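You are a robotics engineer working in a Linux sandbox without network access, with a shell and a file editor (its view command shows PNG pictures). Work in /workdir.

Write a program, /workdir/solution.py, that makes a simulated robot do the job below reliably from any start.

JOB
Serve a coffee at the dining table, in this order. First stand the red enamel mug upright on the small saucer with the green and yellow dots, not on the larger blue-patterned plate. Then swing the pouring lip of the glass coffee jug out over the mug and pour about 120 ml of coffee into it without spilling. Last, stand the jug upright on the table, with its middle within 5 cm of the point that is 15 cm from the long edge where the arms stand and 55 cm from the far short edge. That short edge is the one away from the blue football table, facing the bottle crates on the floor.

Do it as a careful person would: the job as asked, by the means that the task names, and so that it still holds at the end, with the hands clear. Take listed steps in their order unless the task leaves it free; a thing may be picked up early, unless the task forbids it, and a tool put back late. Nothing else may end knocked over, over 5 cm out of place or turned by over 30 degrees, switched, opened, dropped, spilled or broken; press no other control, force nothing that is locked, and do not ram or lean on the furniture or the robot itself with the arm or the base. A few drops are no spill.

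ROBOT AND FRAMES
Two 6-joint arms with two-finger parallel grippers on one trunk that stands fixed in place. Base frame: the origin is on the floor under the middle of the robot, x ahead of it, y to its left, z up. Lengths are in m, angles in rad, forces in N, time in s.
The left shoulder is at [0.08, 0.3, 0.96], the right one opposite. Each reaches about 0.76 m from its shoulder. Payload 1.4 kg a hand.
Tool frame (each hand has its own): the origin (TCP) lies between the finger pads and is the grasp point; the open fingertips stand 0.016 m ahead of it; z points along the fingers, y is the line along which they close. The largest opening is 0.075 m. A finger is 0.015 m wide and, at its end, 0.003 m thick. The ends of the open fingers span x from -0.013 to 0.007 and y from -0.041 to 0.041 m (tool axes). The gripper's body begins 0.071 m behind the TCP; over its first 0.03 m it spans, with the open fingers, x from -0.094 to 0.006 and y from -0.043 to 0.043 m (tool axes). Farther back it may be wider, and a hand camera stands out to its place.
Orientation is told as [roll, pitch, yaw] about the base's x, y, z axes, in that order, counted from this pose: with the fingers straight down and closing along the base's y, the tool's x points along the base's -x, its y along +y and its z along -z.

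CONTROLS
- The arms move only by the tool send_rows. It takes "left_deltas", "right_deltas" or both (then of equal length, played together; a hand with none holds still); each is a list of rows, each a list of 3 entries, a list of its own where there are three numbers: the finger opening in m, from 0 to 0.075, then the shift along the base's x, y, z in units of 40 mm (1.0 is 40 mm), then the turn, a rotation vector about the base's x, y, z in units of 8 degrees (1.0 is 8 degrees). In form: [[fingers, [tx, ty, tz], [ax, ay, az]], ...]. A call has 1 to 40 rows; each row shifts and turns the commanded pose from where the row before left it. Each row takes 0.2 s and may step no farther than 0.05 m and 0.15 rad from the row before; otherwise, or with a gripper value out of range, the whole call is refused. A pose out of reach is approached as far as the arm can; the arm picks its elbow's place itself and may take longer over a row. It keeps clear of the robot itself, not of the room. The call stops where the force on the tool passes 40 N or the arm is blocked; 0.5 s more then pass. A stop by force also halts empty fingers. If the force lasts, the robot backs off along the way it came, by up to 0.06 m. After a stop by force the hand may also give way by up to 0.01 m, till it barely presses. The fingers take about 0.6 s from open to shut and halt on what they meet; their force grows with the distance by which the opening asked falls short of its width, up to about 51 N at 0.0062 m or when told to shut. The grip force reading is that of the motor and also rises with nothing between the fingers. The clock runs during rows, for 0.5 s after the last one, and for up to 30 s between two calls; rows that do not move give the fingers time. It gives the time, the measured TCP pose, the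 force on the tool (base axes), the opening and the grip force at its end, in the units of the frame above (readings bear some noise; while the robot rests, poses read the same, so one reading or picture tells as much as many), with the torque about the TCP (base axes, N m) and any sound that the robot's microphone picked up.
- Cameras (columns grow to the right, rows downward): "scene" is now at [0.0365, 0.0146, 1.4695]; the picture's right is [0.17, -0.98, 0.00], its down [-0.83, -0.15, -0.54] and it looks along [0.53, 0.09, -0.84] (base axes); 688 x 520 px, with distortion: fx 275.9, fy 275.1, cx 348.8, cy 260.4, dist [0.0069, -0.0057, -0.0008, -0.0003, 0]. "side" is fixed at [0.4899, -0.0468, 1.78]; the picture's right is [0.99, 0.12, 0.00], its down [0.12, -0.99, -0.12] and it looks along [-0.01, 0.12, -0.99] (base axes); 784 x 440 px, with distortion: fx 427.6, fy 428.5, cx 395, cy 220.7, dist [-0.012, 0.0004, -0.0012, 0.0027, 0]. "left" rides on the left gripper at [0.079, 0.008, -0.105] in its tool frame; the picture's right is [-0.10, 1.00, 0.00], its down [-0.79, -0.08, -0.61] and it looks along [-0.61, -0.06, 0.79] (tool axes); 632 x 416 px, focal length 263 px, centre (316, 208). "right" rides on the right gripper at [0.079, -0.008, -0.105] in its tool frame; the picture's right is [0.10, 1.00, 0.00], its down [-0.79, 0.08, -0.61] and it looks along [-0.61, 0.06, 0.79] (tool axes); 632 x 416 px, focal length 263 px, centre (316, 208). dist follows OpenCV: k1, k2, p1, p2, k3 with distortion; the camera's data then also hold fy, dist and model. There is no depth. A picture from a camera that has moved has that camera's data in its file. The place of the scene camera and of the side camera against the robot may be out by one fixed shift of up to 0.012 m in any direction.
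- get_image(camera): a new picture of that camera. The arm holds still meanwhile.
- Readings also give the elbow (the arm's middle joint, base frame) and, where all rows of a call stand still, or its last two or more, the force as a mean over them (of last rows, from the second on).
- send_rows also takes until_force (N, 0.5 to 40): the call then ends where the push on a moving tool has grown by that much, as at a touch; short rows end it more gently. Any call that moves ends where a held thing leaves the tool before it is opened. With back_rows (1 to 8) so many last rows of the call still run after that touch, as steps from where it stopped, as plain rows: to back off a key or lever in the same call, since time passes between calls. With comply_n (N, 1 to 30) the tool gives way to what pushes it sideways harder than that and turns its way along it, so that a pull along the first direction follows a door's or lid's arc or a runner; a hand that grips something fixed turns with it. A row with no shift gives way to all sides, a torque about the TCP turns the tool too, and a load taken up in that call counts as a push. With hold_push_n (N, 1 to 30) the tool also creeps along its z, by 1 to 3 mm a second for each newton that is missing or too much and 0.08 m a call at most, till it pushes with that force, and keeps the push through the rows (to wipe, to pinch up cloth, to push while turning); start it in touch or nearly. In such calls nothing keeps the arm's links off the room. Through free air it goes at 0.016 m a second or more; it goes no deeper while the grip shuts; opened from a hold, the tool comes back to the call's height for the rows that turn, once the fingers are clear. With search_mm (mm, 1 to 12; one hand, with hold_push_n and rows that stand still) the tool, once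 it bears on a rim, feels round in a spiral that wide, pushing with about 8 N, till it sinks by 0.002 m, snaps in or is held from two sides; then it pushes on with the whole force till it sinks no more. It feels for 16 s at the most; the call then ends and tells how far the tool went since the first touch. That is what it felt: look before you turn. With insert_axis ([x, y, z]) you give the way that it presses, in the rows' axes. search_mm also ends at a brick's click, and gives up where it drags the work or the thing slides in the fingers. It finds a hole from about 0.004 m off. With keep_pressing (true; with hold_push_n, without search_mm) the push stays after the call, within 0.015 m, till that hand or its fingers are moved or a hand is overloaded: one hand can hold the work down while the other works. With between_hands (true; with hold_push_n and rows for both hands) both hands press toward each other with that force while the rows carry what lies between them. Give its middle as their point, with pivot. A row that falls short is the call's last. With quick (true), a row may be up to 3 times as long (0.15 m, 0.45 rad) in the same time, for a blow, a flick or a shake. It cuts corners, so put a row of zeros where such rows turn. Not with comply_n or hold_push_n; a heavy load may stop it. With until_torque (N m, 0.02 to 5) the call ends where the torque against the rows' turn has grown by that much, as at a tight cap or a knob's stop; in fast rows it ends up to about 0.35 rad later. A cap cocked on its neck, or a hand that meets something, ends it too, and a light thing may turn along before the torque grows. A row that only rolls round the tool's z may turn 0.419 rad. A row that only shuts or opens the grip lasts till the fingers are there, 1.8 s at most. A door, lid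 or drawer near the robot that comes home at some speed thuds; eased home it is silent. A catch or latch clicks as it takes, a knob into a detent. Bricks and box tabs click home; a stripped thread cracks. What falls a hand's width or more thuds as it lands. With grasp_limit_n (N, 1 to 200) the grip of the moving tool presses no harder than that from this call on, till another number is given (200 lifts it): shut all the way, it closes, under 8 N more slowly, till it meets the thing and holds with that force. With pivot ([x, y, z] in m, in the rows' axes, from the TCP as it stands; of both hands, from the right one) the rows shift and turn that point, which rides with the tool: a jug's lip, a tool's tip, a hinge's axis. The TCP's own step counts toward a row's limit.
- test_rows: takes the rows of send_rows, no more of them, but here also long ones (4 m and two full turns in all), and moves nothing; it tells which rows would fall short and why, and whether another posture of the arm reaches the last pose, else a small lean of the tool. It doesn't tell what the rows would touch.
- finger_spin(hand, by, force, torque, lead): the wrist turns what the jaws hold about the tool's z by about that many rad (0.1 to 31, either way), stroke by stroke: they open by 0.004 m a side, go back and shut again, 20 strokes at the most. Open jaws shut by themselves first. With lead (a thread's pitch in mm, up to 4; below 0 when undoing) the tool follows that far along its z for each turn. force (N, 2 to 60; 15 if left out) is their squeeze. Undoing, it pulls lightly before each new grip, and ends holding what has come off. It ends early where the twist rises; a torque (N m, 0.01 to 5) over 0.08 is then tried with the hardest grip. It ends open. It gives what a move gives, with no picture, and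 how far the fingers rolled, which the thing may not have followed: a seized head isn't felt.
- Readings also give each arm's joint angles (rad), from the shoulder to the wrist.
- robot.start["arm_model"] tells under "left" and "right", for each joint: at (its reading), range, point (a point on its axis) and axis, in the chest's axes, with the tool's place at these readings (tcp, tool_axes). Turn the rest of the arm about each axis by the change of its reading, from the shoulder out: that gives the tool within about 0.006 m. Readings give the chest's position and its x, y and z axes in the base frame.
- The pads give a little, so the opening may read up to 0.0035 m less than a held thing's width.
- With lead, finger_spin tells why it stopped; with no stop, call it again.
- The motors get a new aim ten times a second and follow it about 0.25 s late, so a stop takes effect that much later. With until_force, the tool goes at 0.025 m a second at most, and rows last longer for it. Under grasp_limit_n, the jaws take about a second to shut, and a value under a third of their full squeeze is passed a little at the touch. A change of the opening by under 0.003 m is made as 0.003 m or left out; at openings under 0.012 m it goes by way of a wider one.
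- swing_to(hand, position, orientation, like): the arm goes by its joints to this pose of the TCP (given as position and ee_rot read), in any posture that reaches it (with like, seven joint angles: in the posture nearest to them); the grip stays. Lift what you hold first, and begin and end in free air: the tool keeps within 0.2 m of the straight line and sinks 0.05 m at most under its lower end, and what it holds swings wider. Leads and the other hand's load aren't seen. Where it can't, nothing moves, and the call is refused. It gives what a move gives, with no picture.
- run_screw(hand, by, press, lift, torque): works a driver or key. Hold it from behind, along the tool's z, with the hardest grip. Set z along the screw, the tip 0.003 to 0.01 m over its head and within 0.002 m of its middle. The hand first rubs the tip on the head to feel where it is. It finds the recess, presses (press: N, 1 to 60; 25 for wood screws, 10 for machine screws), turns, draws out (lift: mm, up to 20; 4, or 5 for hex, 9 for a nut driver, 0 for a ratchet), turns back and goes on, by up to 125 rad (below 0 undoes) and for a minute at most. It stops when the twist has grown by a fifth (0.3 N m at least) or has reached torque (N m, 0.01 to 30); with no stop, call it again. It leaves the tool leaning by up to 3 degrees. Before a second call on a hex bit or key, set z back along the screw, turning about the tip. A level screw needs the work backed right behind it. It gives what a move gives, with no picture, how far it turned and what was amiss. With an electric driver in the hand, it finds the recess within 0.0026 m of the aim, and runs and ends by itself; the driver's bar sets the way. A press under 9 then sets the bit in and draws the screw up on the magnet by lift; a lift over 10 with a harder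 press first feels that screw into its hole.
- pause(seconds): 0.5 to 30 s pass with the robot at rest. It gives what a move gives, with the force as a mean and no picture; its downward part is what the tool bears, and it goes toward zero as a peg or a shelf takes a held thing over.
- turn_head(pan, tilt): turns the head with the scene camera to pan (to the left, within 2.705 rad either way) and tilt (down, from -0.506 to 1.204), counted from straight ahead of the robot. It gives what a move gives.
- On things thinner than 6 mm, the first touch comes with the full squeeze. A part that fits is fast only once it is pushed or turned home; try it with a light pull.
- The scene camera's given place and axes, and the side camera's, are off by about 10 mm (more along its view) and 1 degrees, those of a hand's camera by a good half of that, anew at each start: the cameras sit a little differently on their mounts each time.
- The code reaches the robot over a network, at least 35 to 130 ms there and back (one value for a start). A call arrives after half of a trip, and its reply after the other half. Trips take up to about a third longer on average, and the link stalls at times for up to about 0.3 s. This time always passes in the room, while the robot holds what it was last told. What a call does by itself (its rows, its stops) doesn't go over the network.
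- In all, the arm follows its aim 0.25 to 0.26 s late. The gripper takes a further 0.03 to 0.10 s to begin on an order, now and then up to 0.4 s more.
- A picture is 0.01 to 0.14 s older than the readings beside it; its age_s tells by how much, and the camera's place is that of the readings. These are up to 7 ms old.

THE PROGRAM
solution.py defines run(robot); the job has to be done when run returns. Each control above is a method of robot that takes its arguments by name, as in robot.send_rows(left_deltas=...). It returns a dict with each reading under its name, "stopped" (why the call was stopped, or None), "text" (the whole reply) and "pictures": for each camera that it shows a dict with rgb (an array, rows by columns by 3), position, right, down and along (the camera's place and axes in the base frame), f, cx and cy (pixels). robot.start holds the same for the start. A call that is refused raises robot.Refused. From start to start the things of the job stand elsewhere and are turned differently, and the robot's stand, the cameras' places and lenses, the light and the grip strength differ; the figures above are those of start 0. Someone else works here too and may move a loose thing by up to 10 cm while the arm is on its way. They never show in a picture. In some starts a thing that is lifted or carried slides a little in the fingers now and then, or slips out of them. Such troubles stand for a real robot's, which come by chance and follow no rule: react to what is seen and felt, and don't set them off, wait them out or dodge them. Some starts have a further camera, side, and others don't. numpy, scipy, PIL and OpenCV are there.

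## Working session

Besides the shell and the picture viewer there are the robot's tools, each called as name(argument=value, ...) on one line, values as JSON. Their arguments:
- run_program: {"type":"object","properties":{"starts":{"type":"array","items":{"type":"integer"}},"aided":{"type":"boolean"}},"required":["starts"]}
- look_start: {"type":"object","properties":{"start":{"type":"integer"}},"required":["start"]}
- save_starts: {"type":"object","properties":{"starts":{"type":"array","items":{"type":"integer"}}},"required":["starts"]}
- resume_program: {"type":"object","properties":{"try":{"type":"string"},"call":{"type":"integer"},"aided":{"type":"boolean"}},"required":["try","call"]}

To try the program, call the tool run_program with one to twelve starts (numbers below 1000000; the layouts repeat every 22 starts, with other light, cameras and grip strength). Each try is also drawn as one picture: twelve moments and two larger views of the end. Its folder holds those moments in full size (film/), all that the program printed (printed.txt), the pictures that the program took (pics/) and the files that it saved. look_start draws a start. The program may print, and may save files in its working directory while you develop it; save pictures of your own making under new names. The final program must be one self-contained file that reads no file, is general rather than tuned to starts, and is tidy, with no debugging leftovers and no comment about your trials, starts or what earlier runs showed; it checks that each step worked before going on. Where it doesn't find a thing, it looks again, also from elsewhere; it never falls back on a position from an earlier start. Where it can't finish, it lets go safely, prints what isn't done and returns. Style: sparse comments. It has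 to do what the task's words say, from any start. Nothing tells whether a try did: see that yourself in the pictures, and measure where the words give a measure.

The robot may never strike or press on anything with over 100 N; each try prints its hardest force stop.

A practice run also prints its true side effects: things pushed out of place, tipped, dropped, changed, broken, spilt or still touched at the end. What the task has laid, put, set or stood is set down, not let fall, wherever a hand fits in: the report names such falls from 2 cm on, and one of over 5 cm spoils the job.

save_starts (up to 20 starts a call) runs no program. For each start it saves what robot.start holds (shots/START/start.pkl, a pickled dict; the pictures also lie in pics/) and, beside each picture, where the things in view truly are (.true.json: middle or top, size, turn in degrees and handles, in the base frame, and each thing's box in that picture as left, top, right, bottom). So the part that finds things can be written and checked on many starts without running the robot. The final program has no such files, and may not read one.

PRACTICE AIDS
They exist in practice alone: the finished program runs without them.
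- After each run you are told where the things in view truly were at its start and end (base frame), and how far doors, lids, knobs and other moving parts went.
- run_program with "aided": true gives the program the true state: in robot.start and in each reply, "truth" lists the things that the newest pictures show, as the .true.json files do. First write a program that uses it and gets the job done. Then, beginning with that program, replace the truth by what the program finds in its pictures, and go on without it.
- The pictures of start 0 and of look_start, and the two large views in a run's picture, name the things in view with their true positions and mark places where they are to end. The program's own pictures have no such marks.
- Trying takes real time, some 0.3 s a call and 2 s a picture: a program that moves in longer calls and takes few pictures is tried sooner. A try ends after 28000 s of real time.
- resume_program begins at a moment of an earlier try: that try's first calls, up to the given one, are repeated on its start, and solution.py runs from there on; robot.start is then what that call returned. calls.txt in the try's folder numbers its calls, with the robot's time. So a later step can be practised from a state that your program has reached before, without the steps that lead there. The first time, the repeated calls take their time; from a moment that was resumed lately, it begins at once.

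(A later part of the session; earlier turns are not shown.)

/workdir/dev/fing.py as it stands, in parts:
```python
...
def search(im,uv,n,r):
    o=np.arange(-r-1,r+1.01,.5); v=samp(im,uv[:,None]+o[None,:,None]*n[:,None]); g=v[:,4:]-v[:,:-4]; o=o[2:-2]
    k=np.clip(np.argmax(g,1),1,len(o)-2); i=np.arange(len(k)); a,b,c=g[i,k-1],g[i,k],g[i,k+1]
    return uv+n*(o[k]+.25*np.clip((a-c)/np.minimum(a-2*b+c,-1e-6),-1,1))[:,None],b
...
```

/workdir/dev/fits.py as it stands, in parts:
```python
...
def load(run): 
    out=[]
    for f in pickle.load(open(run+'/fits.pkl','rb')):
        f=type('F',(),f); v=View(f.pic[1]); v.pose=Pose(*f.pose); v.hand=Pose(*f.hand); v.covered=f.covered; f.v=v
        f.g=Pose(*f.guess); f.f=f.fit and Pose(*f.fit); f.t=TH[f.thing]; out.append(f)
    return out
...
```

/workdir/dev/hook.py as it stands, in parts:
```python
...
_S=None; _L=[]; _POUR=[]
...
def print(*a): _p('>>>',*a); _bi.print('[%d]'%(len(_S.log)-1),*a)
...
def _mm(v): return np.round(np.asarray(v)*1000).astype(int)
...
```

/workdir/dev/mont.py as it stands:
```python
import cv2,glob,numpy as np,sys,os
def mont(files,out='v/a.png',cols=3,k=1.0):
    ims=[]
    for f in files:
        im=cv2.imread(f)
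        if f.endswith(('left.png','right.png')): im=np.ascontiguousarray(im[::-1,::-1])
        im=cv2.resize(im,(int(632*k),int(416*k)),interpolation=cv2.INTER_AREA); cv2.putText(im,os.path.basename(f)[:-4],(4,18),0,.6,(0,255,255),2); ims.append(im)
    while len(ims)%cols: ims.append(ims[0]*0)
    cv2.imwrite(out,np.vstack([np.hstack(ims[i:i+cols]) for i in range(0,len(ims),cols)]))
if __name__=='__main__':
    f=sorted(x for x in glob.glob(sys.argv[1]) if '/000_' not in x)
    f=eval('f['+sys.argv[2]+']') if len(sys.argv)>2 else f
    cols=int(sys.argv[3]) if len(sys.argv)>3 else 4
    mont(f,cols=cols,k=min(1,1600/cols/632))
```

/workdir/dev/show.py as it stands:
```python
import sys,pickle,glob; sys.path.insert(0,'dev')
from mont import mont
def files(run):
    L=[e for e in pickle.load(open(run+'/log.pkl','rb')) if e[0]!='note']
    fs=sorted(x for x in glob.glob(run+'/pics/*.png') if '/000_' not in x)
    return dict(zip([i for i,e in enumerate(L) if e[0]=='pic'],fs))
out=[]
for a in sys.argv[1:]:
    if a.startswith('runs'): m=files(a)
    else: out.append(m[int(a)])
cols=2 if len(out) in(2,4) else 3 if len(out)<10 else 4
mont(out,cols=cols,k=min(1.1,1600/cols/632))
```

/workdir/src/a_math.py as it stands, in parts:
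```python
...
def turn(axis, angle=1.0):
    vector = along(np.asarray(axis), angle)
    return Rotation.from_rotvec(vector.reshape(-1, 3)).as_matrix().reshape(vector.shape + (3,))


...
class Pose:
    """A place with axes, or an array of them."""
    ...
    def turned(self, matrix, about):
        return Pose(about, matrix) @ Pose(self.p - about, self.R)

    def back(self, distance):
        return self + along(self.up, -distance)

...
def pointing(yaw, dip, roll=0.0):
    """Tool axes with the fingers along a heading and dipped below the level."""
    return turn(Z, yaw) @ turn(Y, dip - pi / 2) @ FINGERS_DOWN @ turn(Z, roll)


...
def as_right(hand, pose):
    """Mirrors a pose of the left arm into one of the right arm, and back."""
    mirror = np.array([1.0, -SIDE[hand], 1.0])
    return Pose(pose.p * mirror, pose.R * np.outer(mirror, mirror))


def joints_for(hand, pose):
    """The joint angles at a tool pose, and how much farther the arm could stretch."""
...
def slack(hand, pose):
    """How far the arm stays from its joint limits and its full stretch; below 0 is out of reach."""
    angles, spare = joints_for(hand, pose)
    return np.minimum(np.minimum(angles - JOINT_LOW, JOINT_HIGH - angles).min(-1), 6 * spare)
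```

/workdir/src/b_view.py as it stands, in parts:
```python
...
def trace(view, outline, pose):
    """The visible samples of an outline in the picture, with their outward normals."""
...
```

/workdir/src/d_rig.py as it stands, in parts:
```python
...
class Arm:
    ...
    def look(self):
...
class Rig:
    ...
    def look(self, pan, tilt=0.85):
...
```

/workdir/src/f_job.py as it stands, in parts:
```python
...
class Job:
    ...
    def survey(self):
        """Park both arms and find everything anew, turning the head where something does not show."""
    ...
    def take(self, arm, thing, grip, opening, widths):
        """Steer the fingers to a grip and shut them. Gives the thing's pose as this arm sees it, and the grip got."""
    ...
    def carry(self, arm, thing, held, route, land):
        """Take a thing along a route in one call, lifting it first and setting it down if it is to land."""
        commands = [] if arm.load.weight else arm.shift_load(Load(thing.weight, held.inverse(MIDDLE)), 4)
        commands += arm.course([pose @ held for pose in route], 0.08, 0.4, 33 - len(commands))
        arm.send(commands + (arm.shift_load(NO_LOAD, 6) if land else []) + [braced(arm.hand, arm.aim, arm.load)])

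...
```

resume_program(try="runs/030_start12", call=129, aided=true)

```text
start 12: the program ran to its end; ended at 208 s after 16 calls; force stops 0; side effects: coffee maker jug is still touched; picture: runs/033_start12/film.png
truly, at the start (base frame, m): enamel mug middle [0.588, 0.334, 0.799], turned -110.0 degrees; painted saucer middle [0.555, 0.06, 0.772], turned -23.0 degrees; coffee jug middle [0.689, -0.202, 0.812], turned -91.0 degrees; dining table top [0.85, -0.15, 0.76], turned 0.0 degrees; four-six domino middle [0.573, -0.525, 0.765], turned 146.0 degrees; six-six domino middle [0.652, -0.514, 0.765], turned -169.0 degrees; blue-rimmed glass middle [0.675, 0.47, 0.818], turned 10.0 degrees; blank-one domino middle [0.578, -0.606, 0.765], turned -111.0 degrees; one-three domino middle [0.66, -0.598, 0.765], turned 95.0 degrees; one-two domino middle [0.586, -0.686, 0.765], turned 72.0 degrees
truly, at the end (base frame, m): enamel mug middle [0.533, 0.05, 0.807], turned -153.0 degrees; painted saucer middle [0.555, 0.06, 0.772], turned -23.0 degrees; coffee jug middle [0.514, -0.031, 0.97], turned -25.0 degrees; dining table top [0.85, -0.15, 0.76], turned 0.0 degrees; palm basket middle [0.85, -0.016, 0.796], turned 0.0 degrees; tostada middle [0.85, -0.016, 0.783], turned -180.0 degrees; tostada middle [0.85, -0.016, 0.771], turned -144.0 degrees
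0 195.9 [0.6169, -0.2042, 0.9178] 0.0151 52.8 None [([0.642, -0.166, 0.883], -64.0, 1)]
9 196.7 [0.6069, -0.1994, 0.9248] 0.0151 52.9 None [([0.63, -0.16, 0.89], -62.0, 1)]
10 197.6 [0.5978, -0.1909, 0.9323] 0.0151 53.4 None [([0.618, -0.149, 0.897], -58.0, 2)]
11 198.5 [0.5886, -0.1816, 0.9405] 0.0151 53.3 None [([0.606, -0.139, 0.906], -54.0, 2)]
12 199.3 [0.5806, -0.1717, 0.9509] 0.0151 52.9 None [([0.595, -0.127, 0.916], -51.0, 2)]
13 200.1 [0.5726, -0.1619, 0.9585] 0.0151 53.3 None [([0.583, -0.117, 0.923], -47.0, 3)]
14 200.9 [0.5659, -0.1505, 0.9699] 0.0151 53.4 None [([0.573, -0.105, 0.934], -43.0, 4)]
15 201.6 [0.5591, -0.1398, 0.9795] 0.0151 52.7 None [([0.563, -0.094, 0.942], -40.0, 5)]
16 202.4 [0.5535, -0.1276, 0.9878] 0.0146 53.2 None [([0.555, -0.085, 0.95], -40.0, 7)]
17 203.2 [0.5487, -0.1163, 0.9946] 0.0144 52.6 None [([0.547, -0.075, 0.955], -36.0, 10)]
18 203.9 [0.5426, -0.1064, 0.9987] 0.0144 53.2 None [([0.537, -0.066, 0.957], -34.0, 13)]
19 204.7 [0.5381, -0.0928, 1.004] 0.0144 52.7 None [([0.53, -0.056, 0.96], -31.0, 17)]
20 205.4 [0.5348, -0.0798, 1.0106] 0.0144 52.7 None [([0.523, -0.045, 0.965], -28.0, 20)]
21 206.4 [0.5318, -0.0689, 1.0153] 0.0144 53.0 None [([0.518, -0.037, 0.968], -26.0, 23)]
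22 207.2 [0.5302, -0.0628, 1.0185] 0.0144 53.3 None [([0.516, -0.032, 0.97], -25.0, 25)]
23 208.0 [0.5295, -0.0602, 1.0186] 0.0144 52.7 None [([0.514, -0.031, 0.97], -25.0, 26)]
```

```bash
cd /workdir && python - <<'E'
import pickle,numpy as np
L=pickle.load(open('runs/030_start12/log.pkl','rb'))
R=L[26][1]['args']['right_deltas']
print(L[26][1]['text'][:1500])
src='''import numpy as np
R=%r
def T(r): return [(x['centre'],x['yaw'],x['tilt']) for x in r.get('truth') or [] if x['name']=='coffee jug']
def show(i,r): print(i,r['time'],r['right_position'],r['right_width'],r['right_gripper_force'],r['stopped'],T(r))
def run(robot):
    for a,b in ((0,10),(10,12),(12,14),(14,18),(18,25)):
        r=robot.send_rows(right_deltas=R[a:b]); show(b,r)
        if r['right_gripper_force']<45 or r['right_width']>0.017:
            for i in range(9):
                p=robot.get_image(camera="right"); print('   ',p['pictures']['right'].get('age_s'),T(p))
            show(2,robot.pause(seconds=0.5))
            return
'''%(R,)
open('solution.py','w').write(src)
E
```

```text
time: 199.3
left_position: [0.2096, 0.4707, 0.9693]
left_ee_rot: [-0.002, -0.098, 0.852]
left_contact_force: [2.0, 2.8, 0.7]
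left_ft_torque: [-0.01, -0.02, 0.01]
left_width: 0.0746
left_gripper_force: 0.0
left_joint angles: [-0.852, -0.094, 0.0, 1.944, 1.194, 1.569, 0.0]
left_elbow: [0.0571, 0.296, 1.2229]
right_position: [0.5319, -0.0595, 1.0211]
right_ee_rot: [-1.308, 0.249, 1.613]
right_contact_force: [-0.1, -0.5, -7.4]
right_ft_torque: [0.1, -0.12, -0.05]
right_width: 0.0247
right_gripper_force: 52.7
right_joint angles: [0.749, 0.436, 0.0, 1.88, -0.396, 2.313, -1.588]
right_elbow: [0.1561, -0.211, 1.1989]
right joints allow a turn about the tool's z of: [3.665, -0.349]
chest position: [-0.0, 0.0001, 0.9599]
chest axes: [[1.0, 0.0, -0.0001], [0.0, 1.0, 0.0], [0.0001, 0.0, 1.0]]
head pan, tilt: [-0.002, 0.85]
```

resume_program(try="runs/030_start12", call=129, aided=true)

```text
start 12: the program ran to its end; ended at 201 s after 5 calls; force stops 0; side effects: coffee maker jug is still touched; picture: runs/034_start12/film.png
truly, at the start (base frame, m): enamel mug middle [0.588, 0.334, 0.799], turned -110.0 degrees; painted saucer middle [0.555, 0.06, 0.772], turned -23.0 degrees; coffee jug middle [0.689, -0.202, 0.812], turned -91.0 degrees; dining table top [0.85, -0.15, 0.76], turned 0.0 degrees; four-six domino middle [0.573, -0.525, 0.765], turned 146.0 degrees; six-six domino middle [0.652, -0.514, 0.765], turned -169.0 degrees; blue-rimmed glass middle [0.675, 0.47, 0.818], turned 10.0 degrees; blank-one domino middle [0.578, -0.606, 0.765], turned -111.0 degrees; one-three domino middle [0.66, -0.598, 0.765], turned 95.0 degrees; one-two domino middle [0.586, -0.686, 0.765], turned 72.0 degrees
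truly, at the end (base frame, m): enamel mug middle [0.533, 0.05, 0.807], turned -153.0 degrees; painted saucer middle [0.555, 0.06, 0.772], turned -23.0 degrees; coffee jug middle [0.513, -0.03, 0.951], turned -25.0 degrees; dining table top [0.85, -0.15, 0.76], turned 0.0 degrees; palm basket middle [0.85, -0.016, 0.796], turned 0.0 degrees; tostada middle [0.85, -0.016, 0.783], turned -180.0 degrees; tostada middle [0.85, -0.016, 0.771], turned -144.0 degrees
10 195.9 [0.6065, -0.1996, 0.9063] 0.0151 52.8 None [([0.63, -0.16, 0.871], -62.0, 1)]
12 196.9 [0.587, -0.181, 0.9229] 0.0151 52.9 None [([0.604, -0.138, 0.888], -54.0, 2)]
14 197.9 [0.5715, -0.1614, 0.9412] 0.0144 53.4 None [([0.583, -0.118, 0.907], -49.0, 2)]
18 199.3 [0.5486, -0.1166, 0.9765] 0.0144 53.3 None [([0.547, -0.075, 0.937], -36.0, 10)]
25 201.3 [0.5285, -0.0608, 1.0] 0.0144 52.9 None [([0.513, -0.03, 0.951], -25.0, 26)]
```

```bash
cd /workdir && sed -i 's/for a,b in .*/for a,b in ((0,25),):/' solution.py
```

```text
(no output)
```

resume_program(try="runs/030_start12", call=129, aided=true)

```text
start 12: the program ran to its end; ended at 199 s after 1 calls; force stops 0; side effects: coffee maker jug is still touched; picture: runs/035_start12/film.png
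truly, at the start (base frame, m): enamel mug middle [0.588, 0.334, 0.799], turned -110.0 degrees; painted saucer middle [0.555, 0.06, 0.772], turned -23.0 degrees; coffee jug middle [0.689, -0.202, 0.812], turned -91.0 degrees; dining table top [0.85, -0.15, 0.76], turned 0.0 degrees; four-six domino middle [0.573, -0.525, 0.765], turned 146.0 degrees; six-six domino middle [0.652, -0.514, 0.765], turned -169.0 degrees; blue-rimmed glass middle [0.675, 0.47, 0.818], turned 10.0 degrees; blank-one domino middle [0.578, -0.606, 0.765], turned -111.0 degrees; one-three domino middle [0.66, -0.598, 0.765], turned 95.0 degrees; one-two domino middle [0.586, -0.686, 0.765], turned 72.0 degrees
truly, at the end (base frame, m): enamel mug middle [0.533, 0.05, 0.807], turned -153.0 degrees; painted saucer middle [0.555, 0.06, 0.772], turned -23.0 degrees; coffee jug middle [0.512, -0.029, 0.951], turned -23.0 degrees; dining table top [0.85, -0.15, 0.76], turned 0.0 degrees; palm basket middle [0.85, -0.016, 0.796], turned 0.0 degrees; tostada middle [0.85, -0.016, 0.783], turned -180.0 degrees; tostada middle [0.85, -0.016, 0.771], turned -144.0 degrees
25 198.9 [0.5288, -0.0612, 1.0013] 0.0151 52.8 None [([0.512, -0.029, 0.951], -23.0, 27)]
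```

```bash
cd /workdir && python - <<'E'
exec(open('runs/029_start12/solution.py').read().split('def show')[0])
src='''import numpy as np
R=%r
def T(r): return [(x['centre'],x['yaw'],x['tilt']) for x in r.get('truth') or [] if x['name']=='coffee jug']
def show(i,r): print(i,r['time'],r['right_position'],r['right_width'],r['right_gripper_force'],r['stopped'],T(r))
def run(robot):
    show(0,robot.send_rows(right_deltas=R[:9]))
    for k in range(9,16):
      for half in range(3):
        r=robot.send_rows(right_deltas=[[0,[v/3 for v in R[k][1]],[v/3 for v in R[k][2]]]]); show(k,r)
        if r['right_gripper_force']<45 or r['right_width']>0.018:
            for i in range(10):
                p=robot.get_image(camera="right"); print('   ',p['pictures']['right'].get('age_s'),T(p))
            show(2,robot.pause(seconds=0.5))
            return
'''%(R,)
open('solution.py','w').write(src)
E
```

```text
(no output)
```

resume_program(try="runs/026_start12", call=119, aided=true)

```text
start 12: the program ran to its end; ended at 194 s after 15 calls; force stops 0; side effects: spilled 26 ml or g; coffee maker jug is still touched; something was spilt; picture: runs/036_start12/film.png
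truly, at the start (base frame, m): enamel mug middle [0.588, 0.334, 0.799], turned -110.0 degrees; painted saucer middle [0.555, 0.06, 0.772], turned -23.0 degrees; coffee jug middle [0.689, -0.202, 0.812], turned -91.0 degrees; dining table top [0.85, -0.15, 0.76], turned 0.0 degrees; four-six domino middle [0.573, -0.525, 0.765], turned 146.0 degrees; six-six domino middle [0.652, -0.514, 0.765], turned -169.0 degrees; blue-rimmed glass middle [0.675, 0.47, 0.818], turned 10.0 degrees; blank-one domino middle [0.578, -0.606, 0.765], turned -111.0 degrees; one-three domino middle [0.66, -0.598, 0.765], turned 95.0 degrees; one-two domino middle [0.586, -0.686, 0.765], turned 72.0 degrees
truly, at the end (base frame, m): enamel mug middle [0.533, 0.05, 0.807], turned -153.0 degrees; painted saucer middle [0.555, 0.06, 0.772], turned -23.0 degrees; coffee jug middle [0.619, -0.167, 0.854], turned -68.0 degrees; dining table top [0.85, -0.15, 0.76], turned 0.0 degrees; palm basket middle [0.85, -0.016, 0.796], turned 0.0 degrees; tostada middle [0.85, -0.016, 0.783], turned -180.0 degrees; tostada middle [0.85, -0.016, 0.771], turned -144.0 degrees; six-six domino middle [0.652, -0.514, 0.765], turned -169.0 degrees; four-six domino middle [0.573, -0.525, 0.765], turned 146.0 degrees; blank-two domino middle [0.735, -0.518, 0.765], turned 143.0 degrees; three-three domino middle [0.814, -0.517, 0.765], turned 149.0 degrees; one-three domino middle [0.66, -0.598, 0.765], turned 95.0 degrees; blank-one domino middle [0.578, -0.606, 0.765], turned -111.0 degrees
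0 189.7 [0.6078, -0.1886, 0.9038] 0.0161 52.8 None [([0.643, -0.164, 0.865], -65.0, 0)]
9 190.5 [0.6034, -0.1897, 0.9042] 0.0161 52.9 None [([0.638, -0.167, 0.865], -65.0, 1)]
9 191.4 [0.5998, -0.1876, 0.9057] 0.0161 53.4 None [([0.634, -0.165, 0.865], -64.0, 2)]
9 192.2 [0.5976, -0.1834, 0.9158] 0.0283 31.5 None [([0.61, -0.17, 0.852], -66.0, 40)]
    0.022 [([0.62, -0.167, 0.855], -68.0, 32)]
    0.049 [([0.62, -0.167, 0.854], -68.0, 32)]
    0.028 [([0.619, -0.167, 0.854], -68.0, 32)]
    0.022 [([0.62, -0.167, 0.854], -68.0, 32)]
    0.035 [([0.62, -0.167, 0.854], -68.0, 32)]
    0.028 [([0.619, -0.167, 0.854], -68.0, 32)]
    0.041 [([0.619, -0.167, 0.854], -68.0, 32)]
    0.021 [([0.619, -0.167, 0.854], -68.0, 32)]
    0.024 [([0.619, -0.167, 0.854], -68.0, 32)]
    0.037 [([0.619, -0.167, 0.854], -68.0, 32)]
2 194.1 [0.5965, -0.1837, 0.9158] 0.0223 53.3 None [([0.619, -0.167, 0.854], -68.0, 32)]
```

```bash
cd /workdir && python - <<'E'
import pickle,numpy as np
L=pickle.load(open('runs/030_start12/log.pkl','rb'))
R=L[26][1]['args']['right_deltas']
src='''import numpy as np
R=%r
def T(r): return [(x['centre'],x['yaw'],x['tilt']) for x in r.get('truth') or [] if x['name']=='coffee jug']
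def show(i,r): print(i,r['time'],r['right_position'],r['right_width'],r['right_gripper_force'],r['stopped'],T(r))
O=[0,0,0]
def run(robot):
    show(0,robot.send_rows(right_deltas=R[:9]+[[0,[0,0,0.8],O],[0,O,O]]))
    for w in (0.018,0.022,0.026,0.031,0.035):
        show(w,robot.send_rows(right_deltas=[[w,O,O]]*2)); robot.get_image(camera="right")
    show(0,robot.send_rows(right_deltas=[[0,O,O]]*2)); robot.get_image(camera="right")
'''%(R[:9],)
open('solution.py','w').write(src)
E
```

```text
(no output)
```

resume_program(try="runs/030_start12", call=129, aided=true)

```text
start 12: the program ran to its end; ended at 204 s after 13 calls; force stops 0; side effects: coffee maker jug tipped; spilled 238 ml or g; coffee maker jug is still touched; something was spilt; picture: runs/037_start12/film.png
truly, at the start (base frame, m): enamel mug middle [0.588, 0.334, 0.799], turned -110.0 degrees; painted saucer middle [0.555, 0.06, 0.772], turned -23.0 degrees; coffee jug middle [0.689, -0.202, 0.812], turned -91.0 degrees; dining table top [0.85, -0.15, 0.76], turned 0.0 degrees; four-six domino middle [0.573, -0.525, 0.765], turned 146.0 degrees; six-six domino middle [0.652, -0.514, 0.765], turned -169.0 degrees; blue-rimmed glass middle [0.675, 0.47, 0.818], turned 10.0 degrees; blank-one domino middle [0.578, -0.606, 0.765], turned -111.0 degrees; one-three domino middle [0.66, -0.598, 0.765], turned 95.0 degrees; one-two domino middle [0.586, -0.686, 0.765], turned 72.0 degrees
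truly, at the end (base frame, m): enamel mug middle [0.533, 0.05, 0.807], turned -153.0 degrees; painted saucer middle [0.555, 0.06, 0.772], turned -23.0 degrees; coffee jug middle [0.607, -0.186, 0.874], turned -55.0 degrees; dining table top [0.85, -0.15, 0.76], turned 0.0 degrees; palm basket middle [0.85, -0.016, 0.796], turned 0.0 degrees; tostada middle [0.85, -0.016, 0.783], turned -180.0 degrees; tostada middle [0.85, -0.016, 0.771], turned -144.0 degrees; six-six domino middle [0.652, -0.514, 0.765], turned -169.0 degrees; four-six domino middle [0.573, -0.525, 0.765], turned 146.0 degrees; blank-two domino middle [0.735, -0.518, 0.765], turned 143.0 degrees; three-three domino middle [0.814, -0.517, 0.765], turned 149.0 degrees; one-three domino middle [0.66, -0.598, 0.765], turned 95.0 degrees; blank-one domino middle [0.578, -0.606, 0.765], turned -111.0 degrees
0 196.1 [0.6162, -0.2043, 0.9293] 0.0144 52.8 None [([0.64, -0.17, 0.895], -67.0, 2)]
0.018 197.1 [0.6164, -0.204, 0.93] 0.0192 11.5 None [([0.638, -0.168, 0.89], -72.0, 9)]
0.022 198.7 [0.6164, -0.2039, 0.9298] 0.0235 11.4 None [([0.634, -0.17, 0.885], -74.0, 17)]
0.026 200.2 [0.6165, -0.2036, 0.93] 0.0266 8.6 None [([0.63, -0.172, 0.88], -76.0, 26)]
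0.031 201.4 [0.6167, -0.2042, 0.9353] 0.0312 2.3 None [([0.606, -0.186, 0.857], -53.0, 79)]
0.035 202.5 [0.6172, -0.2036, 0.9426] 0.0355 1.7 None [([0.611, -0.188, 0.863], -55.0, 77)]
0 203.7 [0.6173, -0.2034, 0.9452] 0.0168 53.2 None [([0.607, -0.186, 0.874], -55.0, 78)]
```

```bash
cd /workdir && python - <<'E'
import glob,sys; sys.path.insert(0,'dev')
import cv2,numpy as np
fs=sorted(glob.glob('runs/037_start12/pics/*right.png')); print(fs)
ims=[cv2.resize(cv2.imread(f)[60:340,100:440],None,fx=1.5,fy=1.5) for f in fs[-6:]]
cv2.imwrite('v/a.png',np.vstack([np.hstack(ims[:3]),np.hstack(ims[3:])]))
E
```

```text
['runs/037_start12/pics/158_right.png', 'runs/037_start12/pics/161_right.png', 'runs/037_start12/pics/163_right.png', 'runs/037_start12/pics/165_right.png', 'runs/037_start12/pics/167_right.png', 'runs/037_start12/pics/169_right.png', 'runs/037_start12/pics/172_right.png']
```

View /workdir/v/a.png

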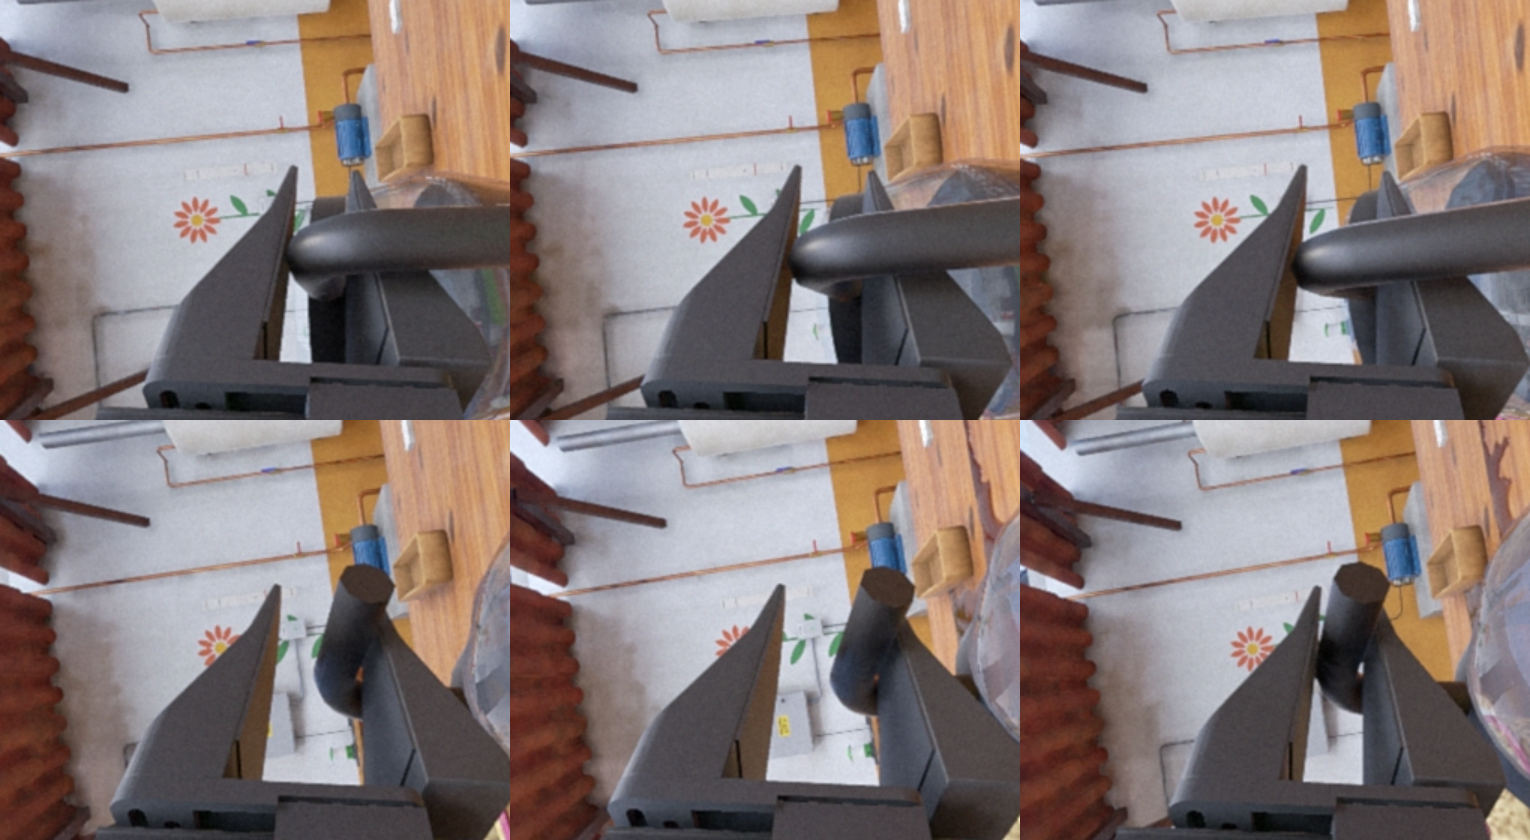

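```bash
cd /workdir && cat > dev/e13.py <<'E'

def handle_grip(hand, dip):
    axes = turn(X, dip) @ pointing(-pi / 2, 0, -pi / 2) @ turn(Y, rad(-YAW))
    return as_right(hand, Pose([GX, 0, ROD_Z], axes).back(-DEEP))
def TJ(): t=_S.T['coffee jug']; return t['centre'],t['yaw'],t['tilt']
def _run(robot):
    job=Job(robot); job.survey(); jug=job.jug; arm=job.rig.arms[1]
    grip=handle_grip('right',rad(DIP))
    seen,held=job.take(arm,jug,grip,0.03,(0.012,0.0195))
    up=seen+0.09*Z; lean=up.turned(turn(seen.R[:,1],-rad(LEAN)),up(0.09*Z-0.06*X))
    _bi.print('off',_mm(held.p-grip.p),'w',arm.width,'slack',slack('right',lean@held),joints_for('right',lean@held)[0])
    job.carry(arm,jug,held,[seen+0.02*Z,lean],False); arm.look(); _bi.print('up',arm.width,TJ())
    O=[0,0,0]
    for k in range(2):
        w=arm.width+0.0165
        r=robot.send_rows(right_deltas=[[w,[0,0,0.01],O],[w,[0,0,-0.01],O],[0,[0,0,0.01],O],[0,[0,0,-0.01],O]]); job.rig.state.update(r)
        arm.look(); _bi.print('after',r['stopped'],arm.width,TJ())
        if arm.width>0.0185: break
E
cat > dev/try13.sh <<'E'
cd /workdir; echo "GX,DEEP,YAW,DIP,LEAN=$1" > /tmp/par.py; ./mk dev/hook.py /tmp/par.py dev/e13.py
E
sh dev/try13.sh "-0.082,0.027,27,4,20"
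```

```text
(no output)
```

resume_program(try="runs/026_start12", call=104, aided=true)

```text
start 12: the program ran to its end; ended at 192 s after 24 calls; force stops 0; side effects: coffee maker jug is still touched; picture: runs/038_start12/film.png
truly, at the start (base frame, m): enamel mug middle [0.588, 0.334, 0.799], turned -110.0 degrees; painted saucer middle [0.555, 0.06, 0.772], turned -23.0 degrees; coffee jug middle [0.689, -0.202, 0.812], turned -91.0 degrees; dining table top [0.85, -0.15, 0.76], turned 0.0 degrees; four-six domino middle [0.573, -0.525, 0.765], turned 146.0 degrees; six-six domino middle [0.652, -0.514, 0.765], turned -169.0 degrees; blue-rimmed glass middle [0.675, 0.47, 0.818], turned 10.0 degrees; blank-one domino middle [0.578, -0.606, 0.765], turned -111.0 degrees; one-three domino middle [0.66, -0.598, 0.765], turned 95.0 degrees; one-two domino middle [0.586, -0.686, 0.765], turned 72.0 degrees
truly, at the end (base frame, m): enamel mug middle [0.533, 0.05, 0.807], turned -153.0 degrees; painted saucer middle [0.555, 0.06, 0.772], turned -23.0 degrees; coffee jug middle [0.647, -0.169, 0.812], turned -63.0 degrees; dining table top [0.85, -0.15, 0.76], turned 0.0 degrees; palm basket middle [0.85, -0.016, 0.796], turned 0.0 degrees; tostada middle [0.85, -0.016, 0.783], turned -180.0 degrees; tostada middle [0.85, -0.016, 0.771], turned -144.0 degrees; six-six domino middle [0.652, -0.514, 0.765], turned -169.0 degrees; four-six domino middle [0.573, -0.525, 0.765], turned 146.0 degrees; blank-two domino middle [0.735, -0.518, 0.765], turned 143.0 degrees; three-three domino middle [0.814, -0.517, 0.765], turned 149.0 degrees; one-three domino middle [0.66, -0.598, 0.765], turned 95.0 degrees; blank-one domino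 middle [0.578, -0.606, 0.765], turned -111.0 degrees; three-four domino middle [0.736, -0.6, 0.765], turned 100.0 degrees; blank-blank domino middle [0.902, -0.506, 0.765], turned 126.0 degrees; one-four domino middle [0.815, -0.599, 0.765], turned 102.0 degrees
Traceback (most recent call last):
  File "solution.py", line 1464, in run
    try: _run(_S)
         ~~~~^^^^
  File "solution.py", line 1477, in _run
    seen,held=job.take(arm,jug,grip,0.03,(0.012,0.0195))
              ~~~~~~~~^^^^^^^^^^^^^^^^^^^^^^^^^^^^^^^^^^
  File "solution.py", line 1427, in g
    r=f(*a,**k)
  File "solution.py", line 1170, in take
    raise Trouble(f"the {thing.name} has shifted")
<run_path>.Trouble: the jug has shifted
[24] END cpu 4 ml [] 0
```

```bash
cd /workdir && cat runs/038_start12/trace.txt; python dev/show.py runs/038_start12 $(grep see runs/038_start12/trace.txt | sed 's/^\[\([0-9]*\).*/\1/' | tr '\n' ' ')
```

```text
[5 171s] mount left q0.91
[10 174s] mount right q0.90
[11 174s] table (0.851 -0.133 0.760 y0 t0) q0.46
[12 174s] survey mug(0.550 0.066 0.768 y-156 t0) saucer(0.550 0.070 0.760 y-156 t0) jug(0.662 -0.143 0.760 y24 t0) goal [ 0.581 -0.304] onset 57.4
[14 182s]   see jug q0.58 [  8 -12 -12] y1 t5.4
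[18 187s]   see jug q0.50 [-1 -3  3] y-1 t3.6
[20 189s]   see jug q0.48 [ 0  1 -1] y1 t3.5
[24 192s]   see jug q0.42 [ 6 -3  0] y2 t3.0
[24 192s] >>> END cpu 4 ml [] 0
```

View /workdir/v/a.png

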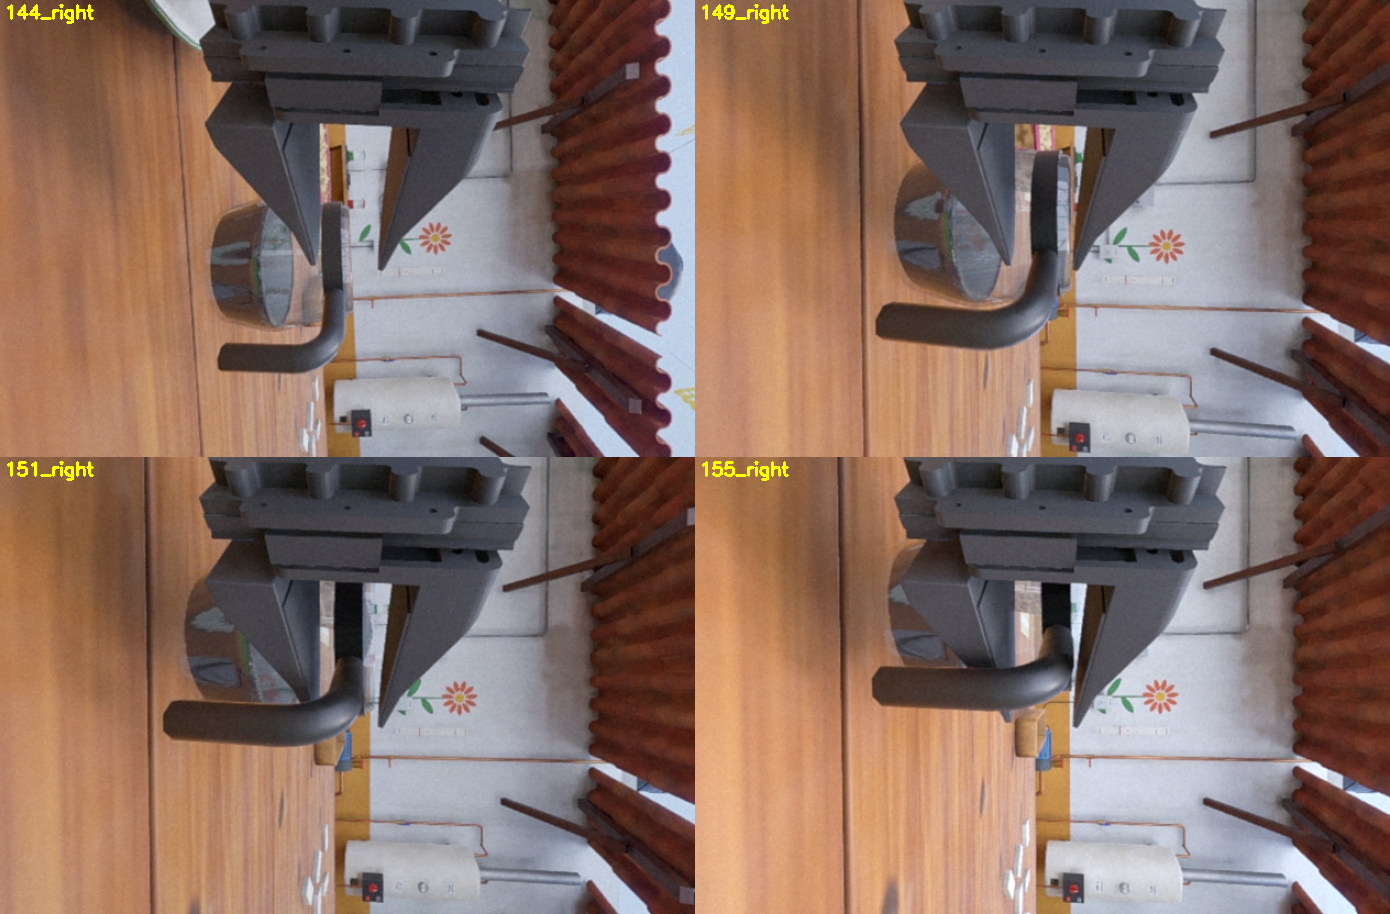

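```bash
cd /workdir && sh dev/try13.sh "-0.0845,0.024,27,6,22"
```

```text
(no output)
```

resume_program(try="runs/026_start12", call=104, aided=true)

```text
start 12: the program ran to its end; ended at 200 s after 29 calls; force stops 0; side effects: coffee maker jug is still touched; picture: runs/039_start12/film.png
truly, at the start (base frame, m): enamel mug middle [0.588, 0.334, 0.799], turned -110.0 degrees; painted saucer middle [0.555, 0.06, 0.772], turned -23.0 degrees; coffee jug middle [0.689, -0.202, 0.812], turned -91.0 degrees; dining table top [0.85, -0.15, 0.76], turned 0.0 degrees; four-six domino middle [0.573, -0.525, 0.765], turned 146.0 degrees; six-six domino middle [0.652, -0.514, 0.765], turned -169.0 degrees; blue-rimmed glass middle [0.675, 0.47, 0.818], turned 10.0 degrees; blank-one domino middle [0.578, -0.606, 0.765], turned -111.0 degrees; one-three domino middle [0.66, -0.598, 0.765], turned 95.0 degrees; one-two domino middle [0.586, -0.686, 0.765], turned 72.0 degrees
truly, at the end (base frame, m): enamel mug middle [0.533, 0.05, 0.807], turned -153.0 degrees; painted saucer middle [0.555, 0.06, 0.772], turned -23.0 degrees; coffee jug middle [0.641, -0.168, 0.901], turned -74.0 degrees; dining table top [0.85, -0.15, 0.76], turned 0.0 degrees; palm basket middle [0.85, -0.016, 0.796], turned 0.0 degrees; tostada middle [0.85, -0.016, 0.783], turned -180.0 degrees; tostada middle [0.85, -0.016, 0.771], turned -144.0 degrees; six-six domino middle [0.652, -0.514, 0.765], turned -169.0 degrees; four-six domino middle [0.573, -0.525, 0.765], turned 146.0 degrees; blank-two domino middle [0.735, -0.518, 0.765], turned 143.0 degrees; three-three domino middle [0.814, -0.517, 0.765], turned 149.0 degrees; one-three domino middle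 [0.66, -0.598, 0.765], turned 95.0 degrees; blank-one domino middle [0.578, -0.606, 0.765], turned -111.0 degrees
off [ 3  1 -1] w 0.0149 slack 0.3907392491075894 [ 0.469  1.019  1.541 -1.139  2.679 -1.314]
up 0.0149 ([0.647, -0.164, 0.917], -66.0, 21)
after None 0.0274 ([0.641, -0.168, 0.901], -74.0, 9)
[29] END cpu 5 ml [] 0
```

```bash
cd /workdir && for r in runs/025_* runs/026_*; do echo "== $r $(grep -o 'onset [0-9.]*' $r/trace.txt | head -1)"; grep -E "^\[[0-9]+ [0-9]+s\] (dose|plan)" $r/trace.txt | cut -d' ' -f3- | awk '/^plan/{p=$0;next} {if(p){print "  "p;p=""} print "  "$0}'; grep END $r/trace.txt | cut -d' ' -f7-; done; grep -n "onset" runs/026_start2/solution.py | head -5;  grep -n "onset" runs/025_start1/solution.py | head -3
```

```text
== runs/025_start0 onset 50.9
  plan right cost 0.8 az 72 dip 14
  dose 70 had 0.0 onset 50.9 rest 38.9 felt 37.6 seen 41.7 true 40 w 0.0159 gap 51
  dose 47.0 had 72.7 onset 56.7 rest 44.7 felt 42.1 seen 52.0 true 44 w 0.0159 gap 42
ml [0, 73] 113
== runs/025_start1 onset 54.5
  plan right cost 1.3 az 60 dip 0
  dose 70 had 0.0 onset 54.5 rest 42.5 felt 42.5 seen 47.1 true 46 w 0.0155 gap 35
  dose 42.0 had 78.1 onset 60.4 rest 48.4 felt 47.9 seen 52.2 true 52 w 0.0155 gap 38
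  dose 11.0 had 108.6 onset 63.8 rest 51.8 felt 50.3 seen 54.1 true 54 w 0.0155 gap 25
ml [0, 78, 109] 123
== runs/025_start4 onset 52.4
  plan left cost 4.8 az -54 dip 14
  dose 70 had 0.0 onset 52.4 rest 40.4 felt 35.2 seen 44.5 true 42 w 0.0156 gap 42
  dose 43.0 had 77.0 onset 58.2 rest 46.2 felt 40.9 seen 51.6 true 47 w 0.0156 gap 40
ml [0, 77] 120
== runs/026_start10 onset 57.9
  plan right cost 2.5 az 60 dip 0
  dose 70 had 0.0 onset 57.9 rest 47.4 felt 47.1 seen 47.4 true 46 w 0.0159 gap 37
  dose 63.0 had 56.8 onset 63.8 rest 51.8 felt 52.1 seen 51.4 true 51 w 0.0156 gap 44
  dose 16.0 had 104.3 onset 69.0 rest 57.0 felt 55.8 seen 53.9 true 53 w 0.0156 gap 27
ml [0, 57, 104] 116
== runs/026_start11 onset 62.3
  plan right cost 0.5 az 84 dip 14
  dose 70 had 0.0 onset 62.3 rest 51.6 felt 50.4 seen 51.6 true 51 w 0.0155 gap 40
ml [0] 122
== runs/026_start12 onset 57.6
ml [] 11
== runs/026_start2 onset 57.5
  plan right cost 1.7 az 54 dip 7
  dose 70 had 0.0 onset 57.5 rest 46.5 felt 40.0 seen 46.5 true 49 w 0.0165 gap 41
  dose 27.0 had 92.9 onset 63.4 rest 51.4 felt 44.3 seen 52.3 true 53 w 0.0162 gap 34
ml [0, 93] 123
== runs/026_start3 onset 57.8
  plan right cost 1.5 az 66 dip 14
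  dose 70 had 0.0 onset 57.8 rest 44.0 felt 45.0 seen 44.0 true 47 w 0.0155 gap 41
  dose 28.0 had 91.6 onset 63.6 rest 51.6 felt 51.8 seen 51.7 true 54 w 0.0155 gap 33
ml [0, 92] 117
== runs/026_start5 onset 56.3
  plan left cost 4.0 az -60 dip 14
  dose 70 had 0.0 onset 56.3 rest 43.3 felt 47.1 seen 43.3 true 46 w 0.0159 gap 36
ml [0] 122
== runs/026_start6 onset 55.5
  plan right cost 1.3 az 60 dip 0
  dose 70 had 0.0 onset 55.5 rest 43.9 felt 40.7 seen 43.9 true 43 w 0.0157 gap 39
  dose 41.0 had 79.4 onset 61.3 rest 49.3 felt 45.9 seen 49.6 true 48 w 0.0157 gap 41
ml [0, 79] 111
== runs/026_start7 onset 56.0
  plan right cost 1.4 az 66 dip 7
  dose 70 had 0.0 onset 56.0 rest 44.5 felt 45.2 seen 44.5 true 45 w 0.0156 gap 42
  dose 37.0 had 82.5 onset 61.8 rest 49.8 felt 50.6 seen 50.6 true 50 w 0.0156 gap 43
ml [0, 83] 113
== runs/026_start8 onset 58.3
  plan right cost 1.8 az 48 dip 0
  dose 70 had 0.0 onset 58.3 rest 44.6 felt 47.8 seen 44.6 true 45 w 0.0159 gap 31
  dose 40.0 had 79.7 onset 64.1 rest 52.1 felt 55.6 seen 51.7 true 53 w 0.0159 gap 36
ml [0, 80] 115
== runs/026_start9 onset 55.1
  plan left cost 4.9 az -60 dip 14
  dose 70 had 0.0 onset 55.1 rest 43.1 felt 47.5 seen 43.1 true 46 w 0.0157 gap 39
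ml [0] 124
1097:        self.table = self.room = self.pan = self.onset = None
1148:            if thing is self.jug and self.onset is None:
1149:                self.onset = rad(57.5 - 700 * (coffee_in_jug(view, pose) - 0.044))
1300:        while attempt < 7 and self.onset < rad(80):
1313:            rest = max(tilt, self.onset - rad(12))
1097:        self.table = self.room = self.pan = self.onset = None
1148:            if thing is self.jug and self.onset is None:
1149:                self.onset = rad(55.5 - 700 * (coffee_in_jug(view, pose) - 0.044))
```

```bash
cd /workdir && cat dev/mont.py; cat > dev/firstdose.py <<'E'
import sys,pickle,glob,re,cv2,numpy as np
def files(run):
    L=pickle.load(open(run+'/log.pkl','rb'))
    fs=sorted(x for x in glob.glob(run+'/pics/*.png') if '/000_' not in x)
    return dict(zip([i for i,e in enumerate(L) if e[0]=='pic'],fs))
ims=[]
for r in sys.argv[1:]:
    m=re.search(r'\[(\d+) \d+s\] dose',open(r+'/trace.txt').read())
    im=cv2.imread(files(r)[int(m.group(1))])[::-1,::-1].copy()
    cv2.putText(im,r[5:],(5,400),0,0.6,(0,255,255),2); ims.append(im)
while len(ims)%3: ims.append(0*im)
cv2.imwrite('v/a.png',np.vstack([np.hstack(ims[i:i+3]) for i in range(0,len(ims),3)]))
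E
python dev/firstdose.py runs/026_start{2,3,5,9,10,11}
```

```text
import cv2,glob,numpy as np,sys,os
def mont(files,out='v/a.png',cols=3,k=1.0):
    ims=[]
    for f in files:
        im=cv2.imread(f)
        if f.endswith(('left.png','right.png')): im=np.ascontiguousarray(im[::-1,::-1])
        im=cv2.resize(im,(int(632*k),int(416*k)),interpolation=cv2.INTER_AREA); cv2.putText(im,os.path.basename(f)[:-4],(4,18),0,.6,(0,255,255),2); ims.append(im)
    while len(ims)%cols: ims.append(ims[0]*0)
    cv2.imwrite(out,np.vstack([np.hstack(ims[i:i+cols]) for i in range(0,len(ims),cols)]))
if __name__=='__main__':
    f=sorted(x for x in glob.glob(sys.argv[1]) if '/000_' not in x)
    f=eval('f['+sys.argv[2]+']') if len(sys.argv)>2 else f
    cols=int(sys.argv[3]) if len(sys.argv)>3 else 4
    mont(f,cols=cols,k=min(1,1600/cols/632))
```

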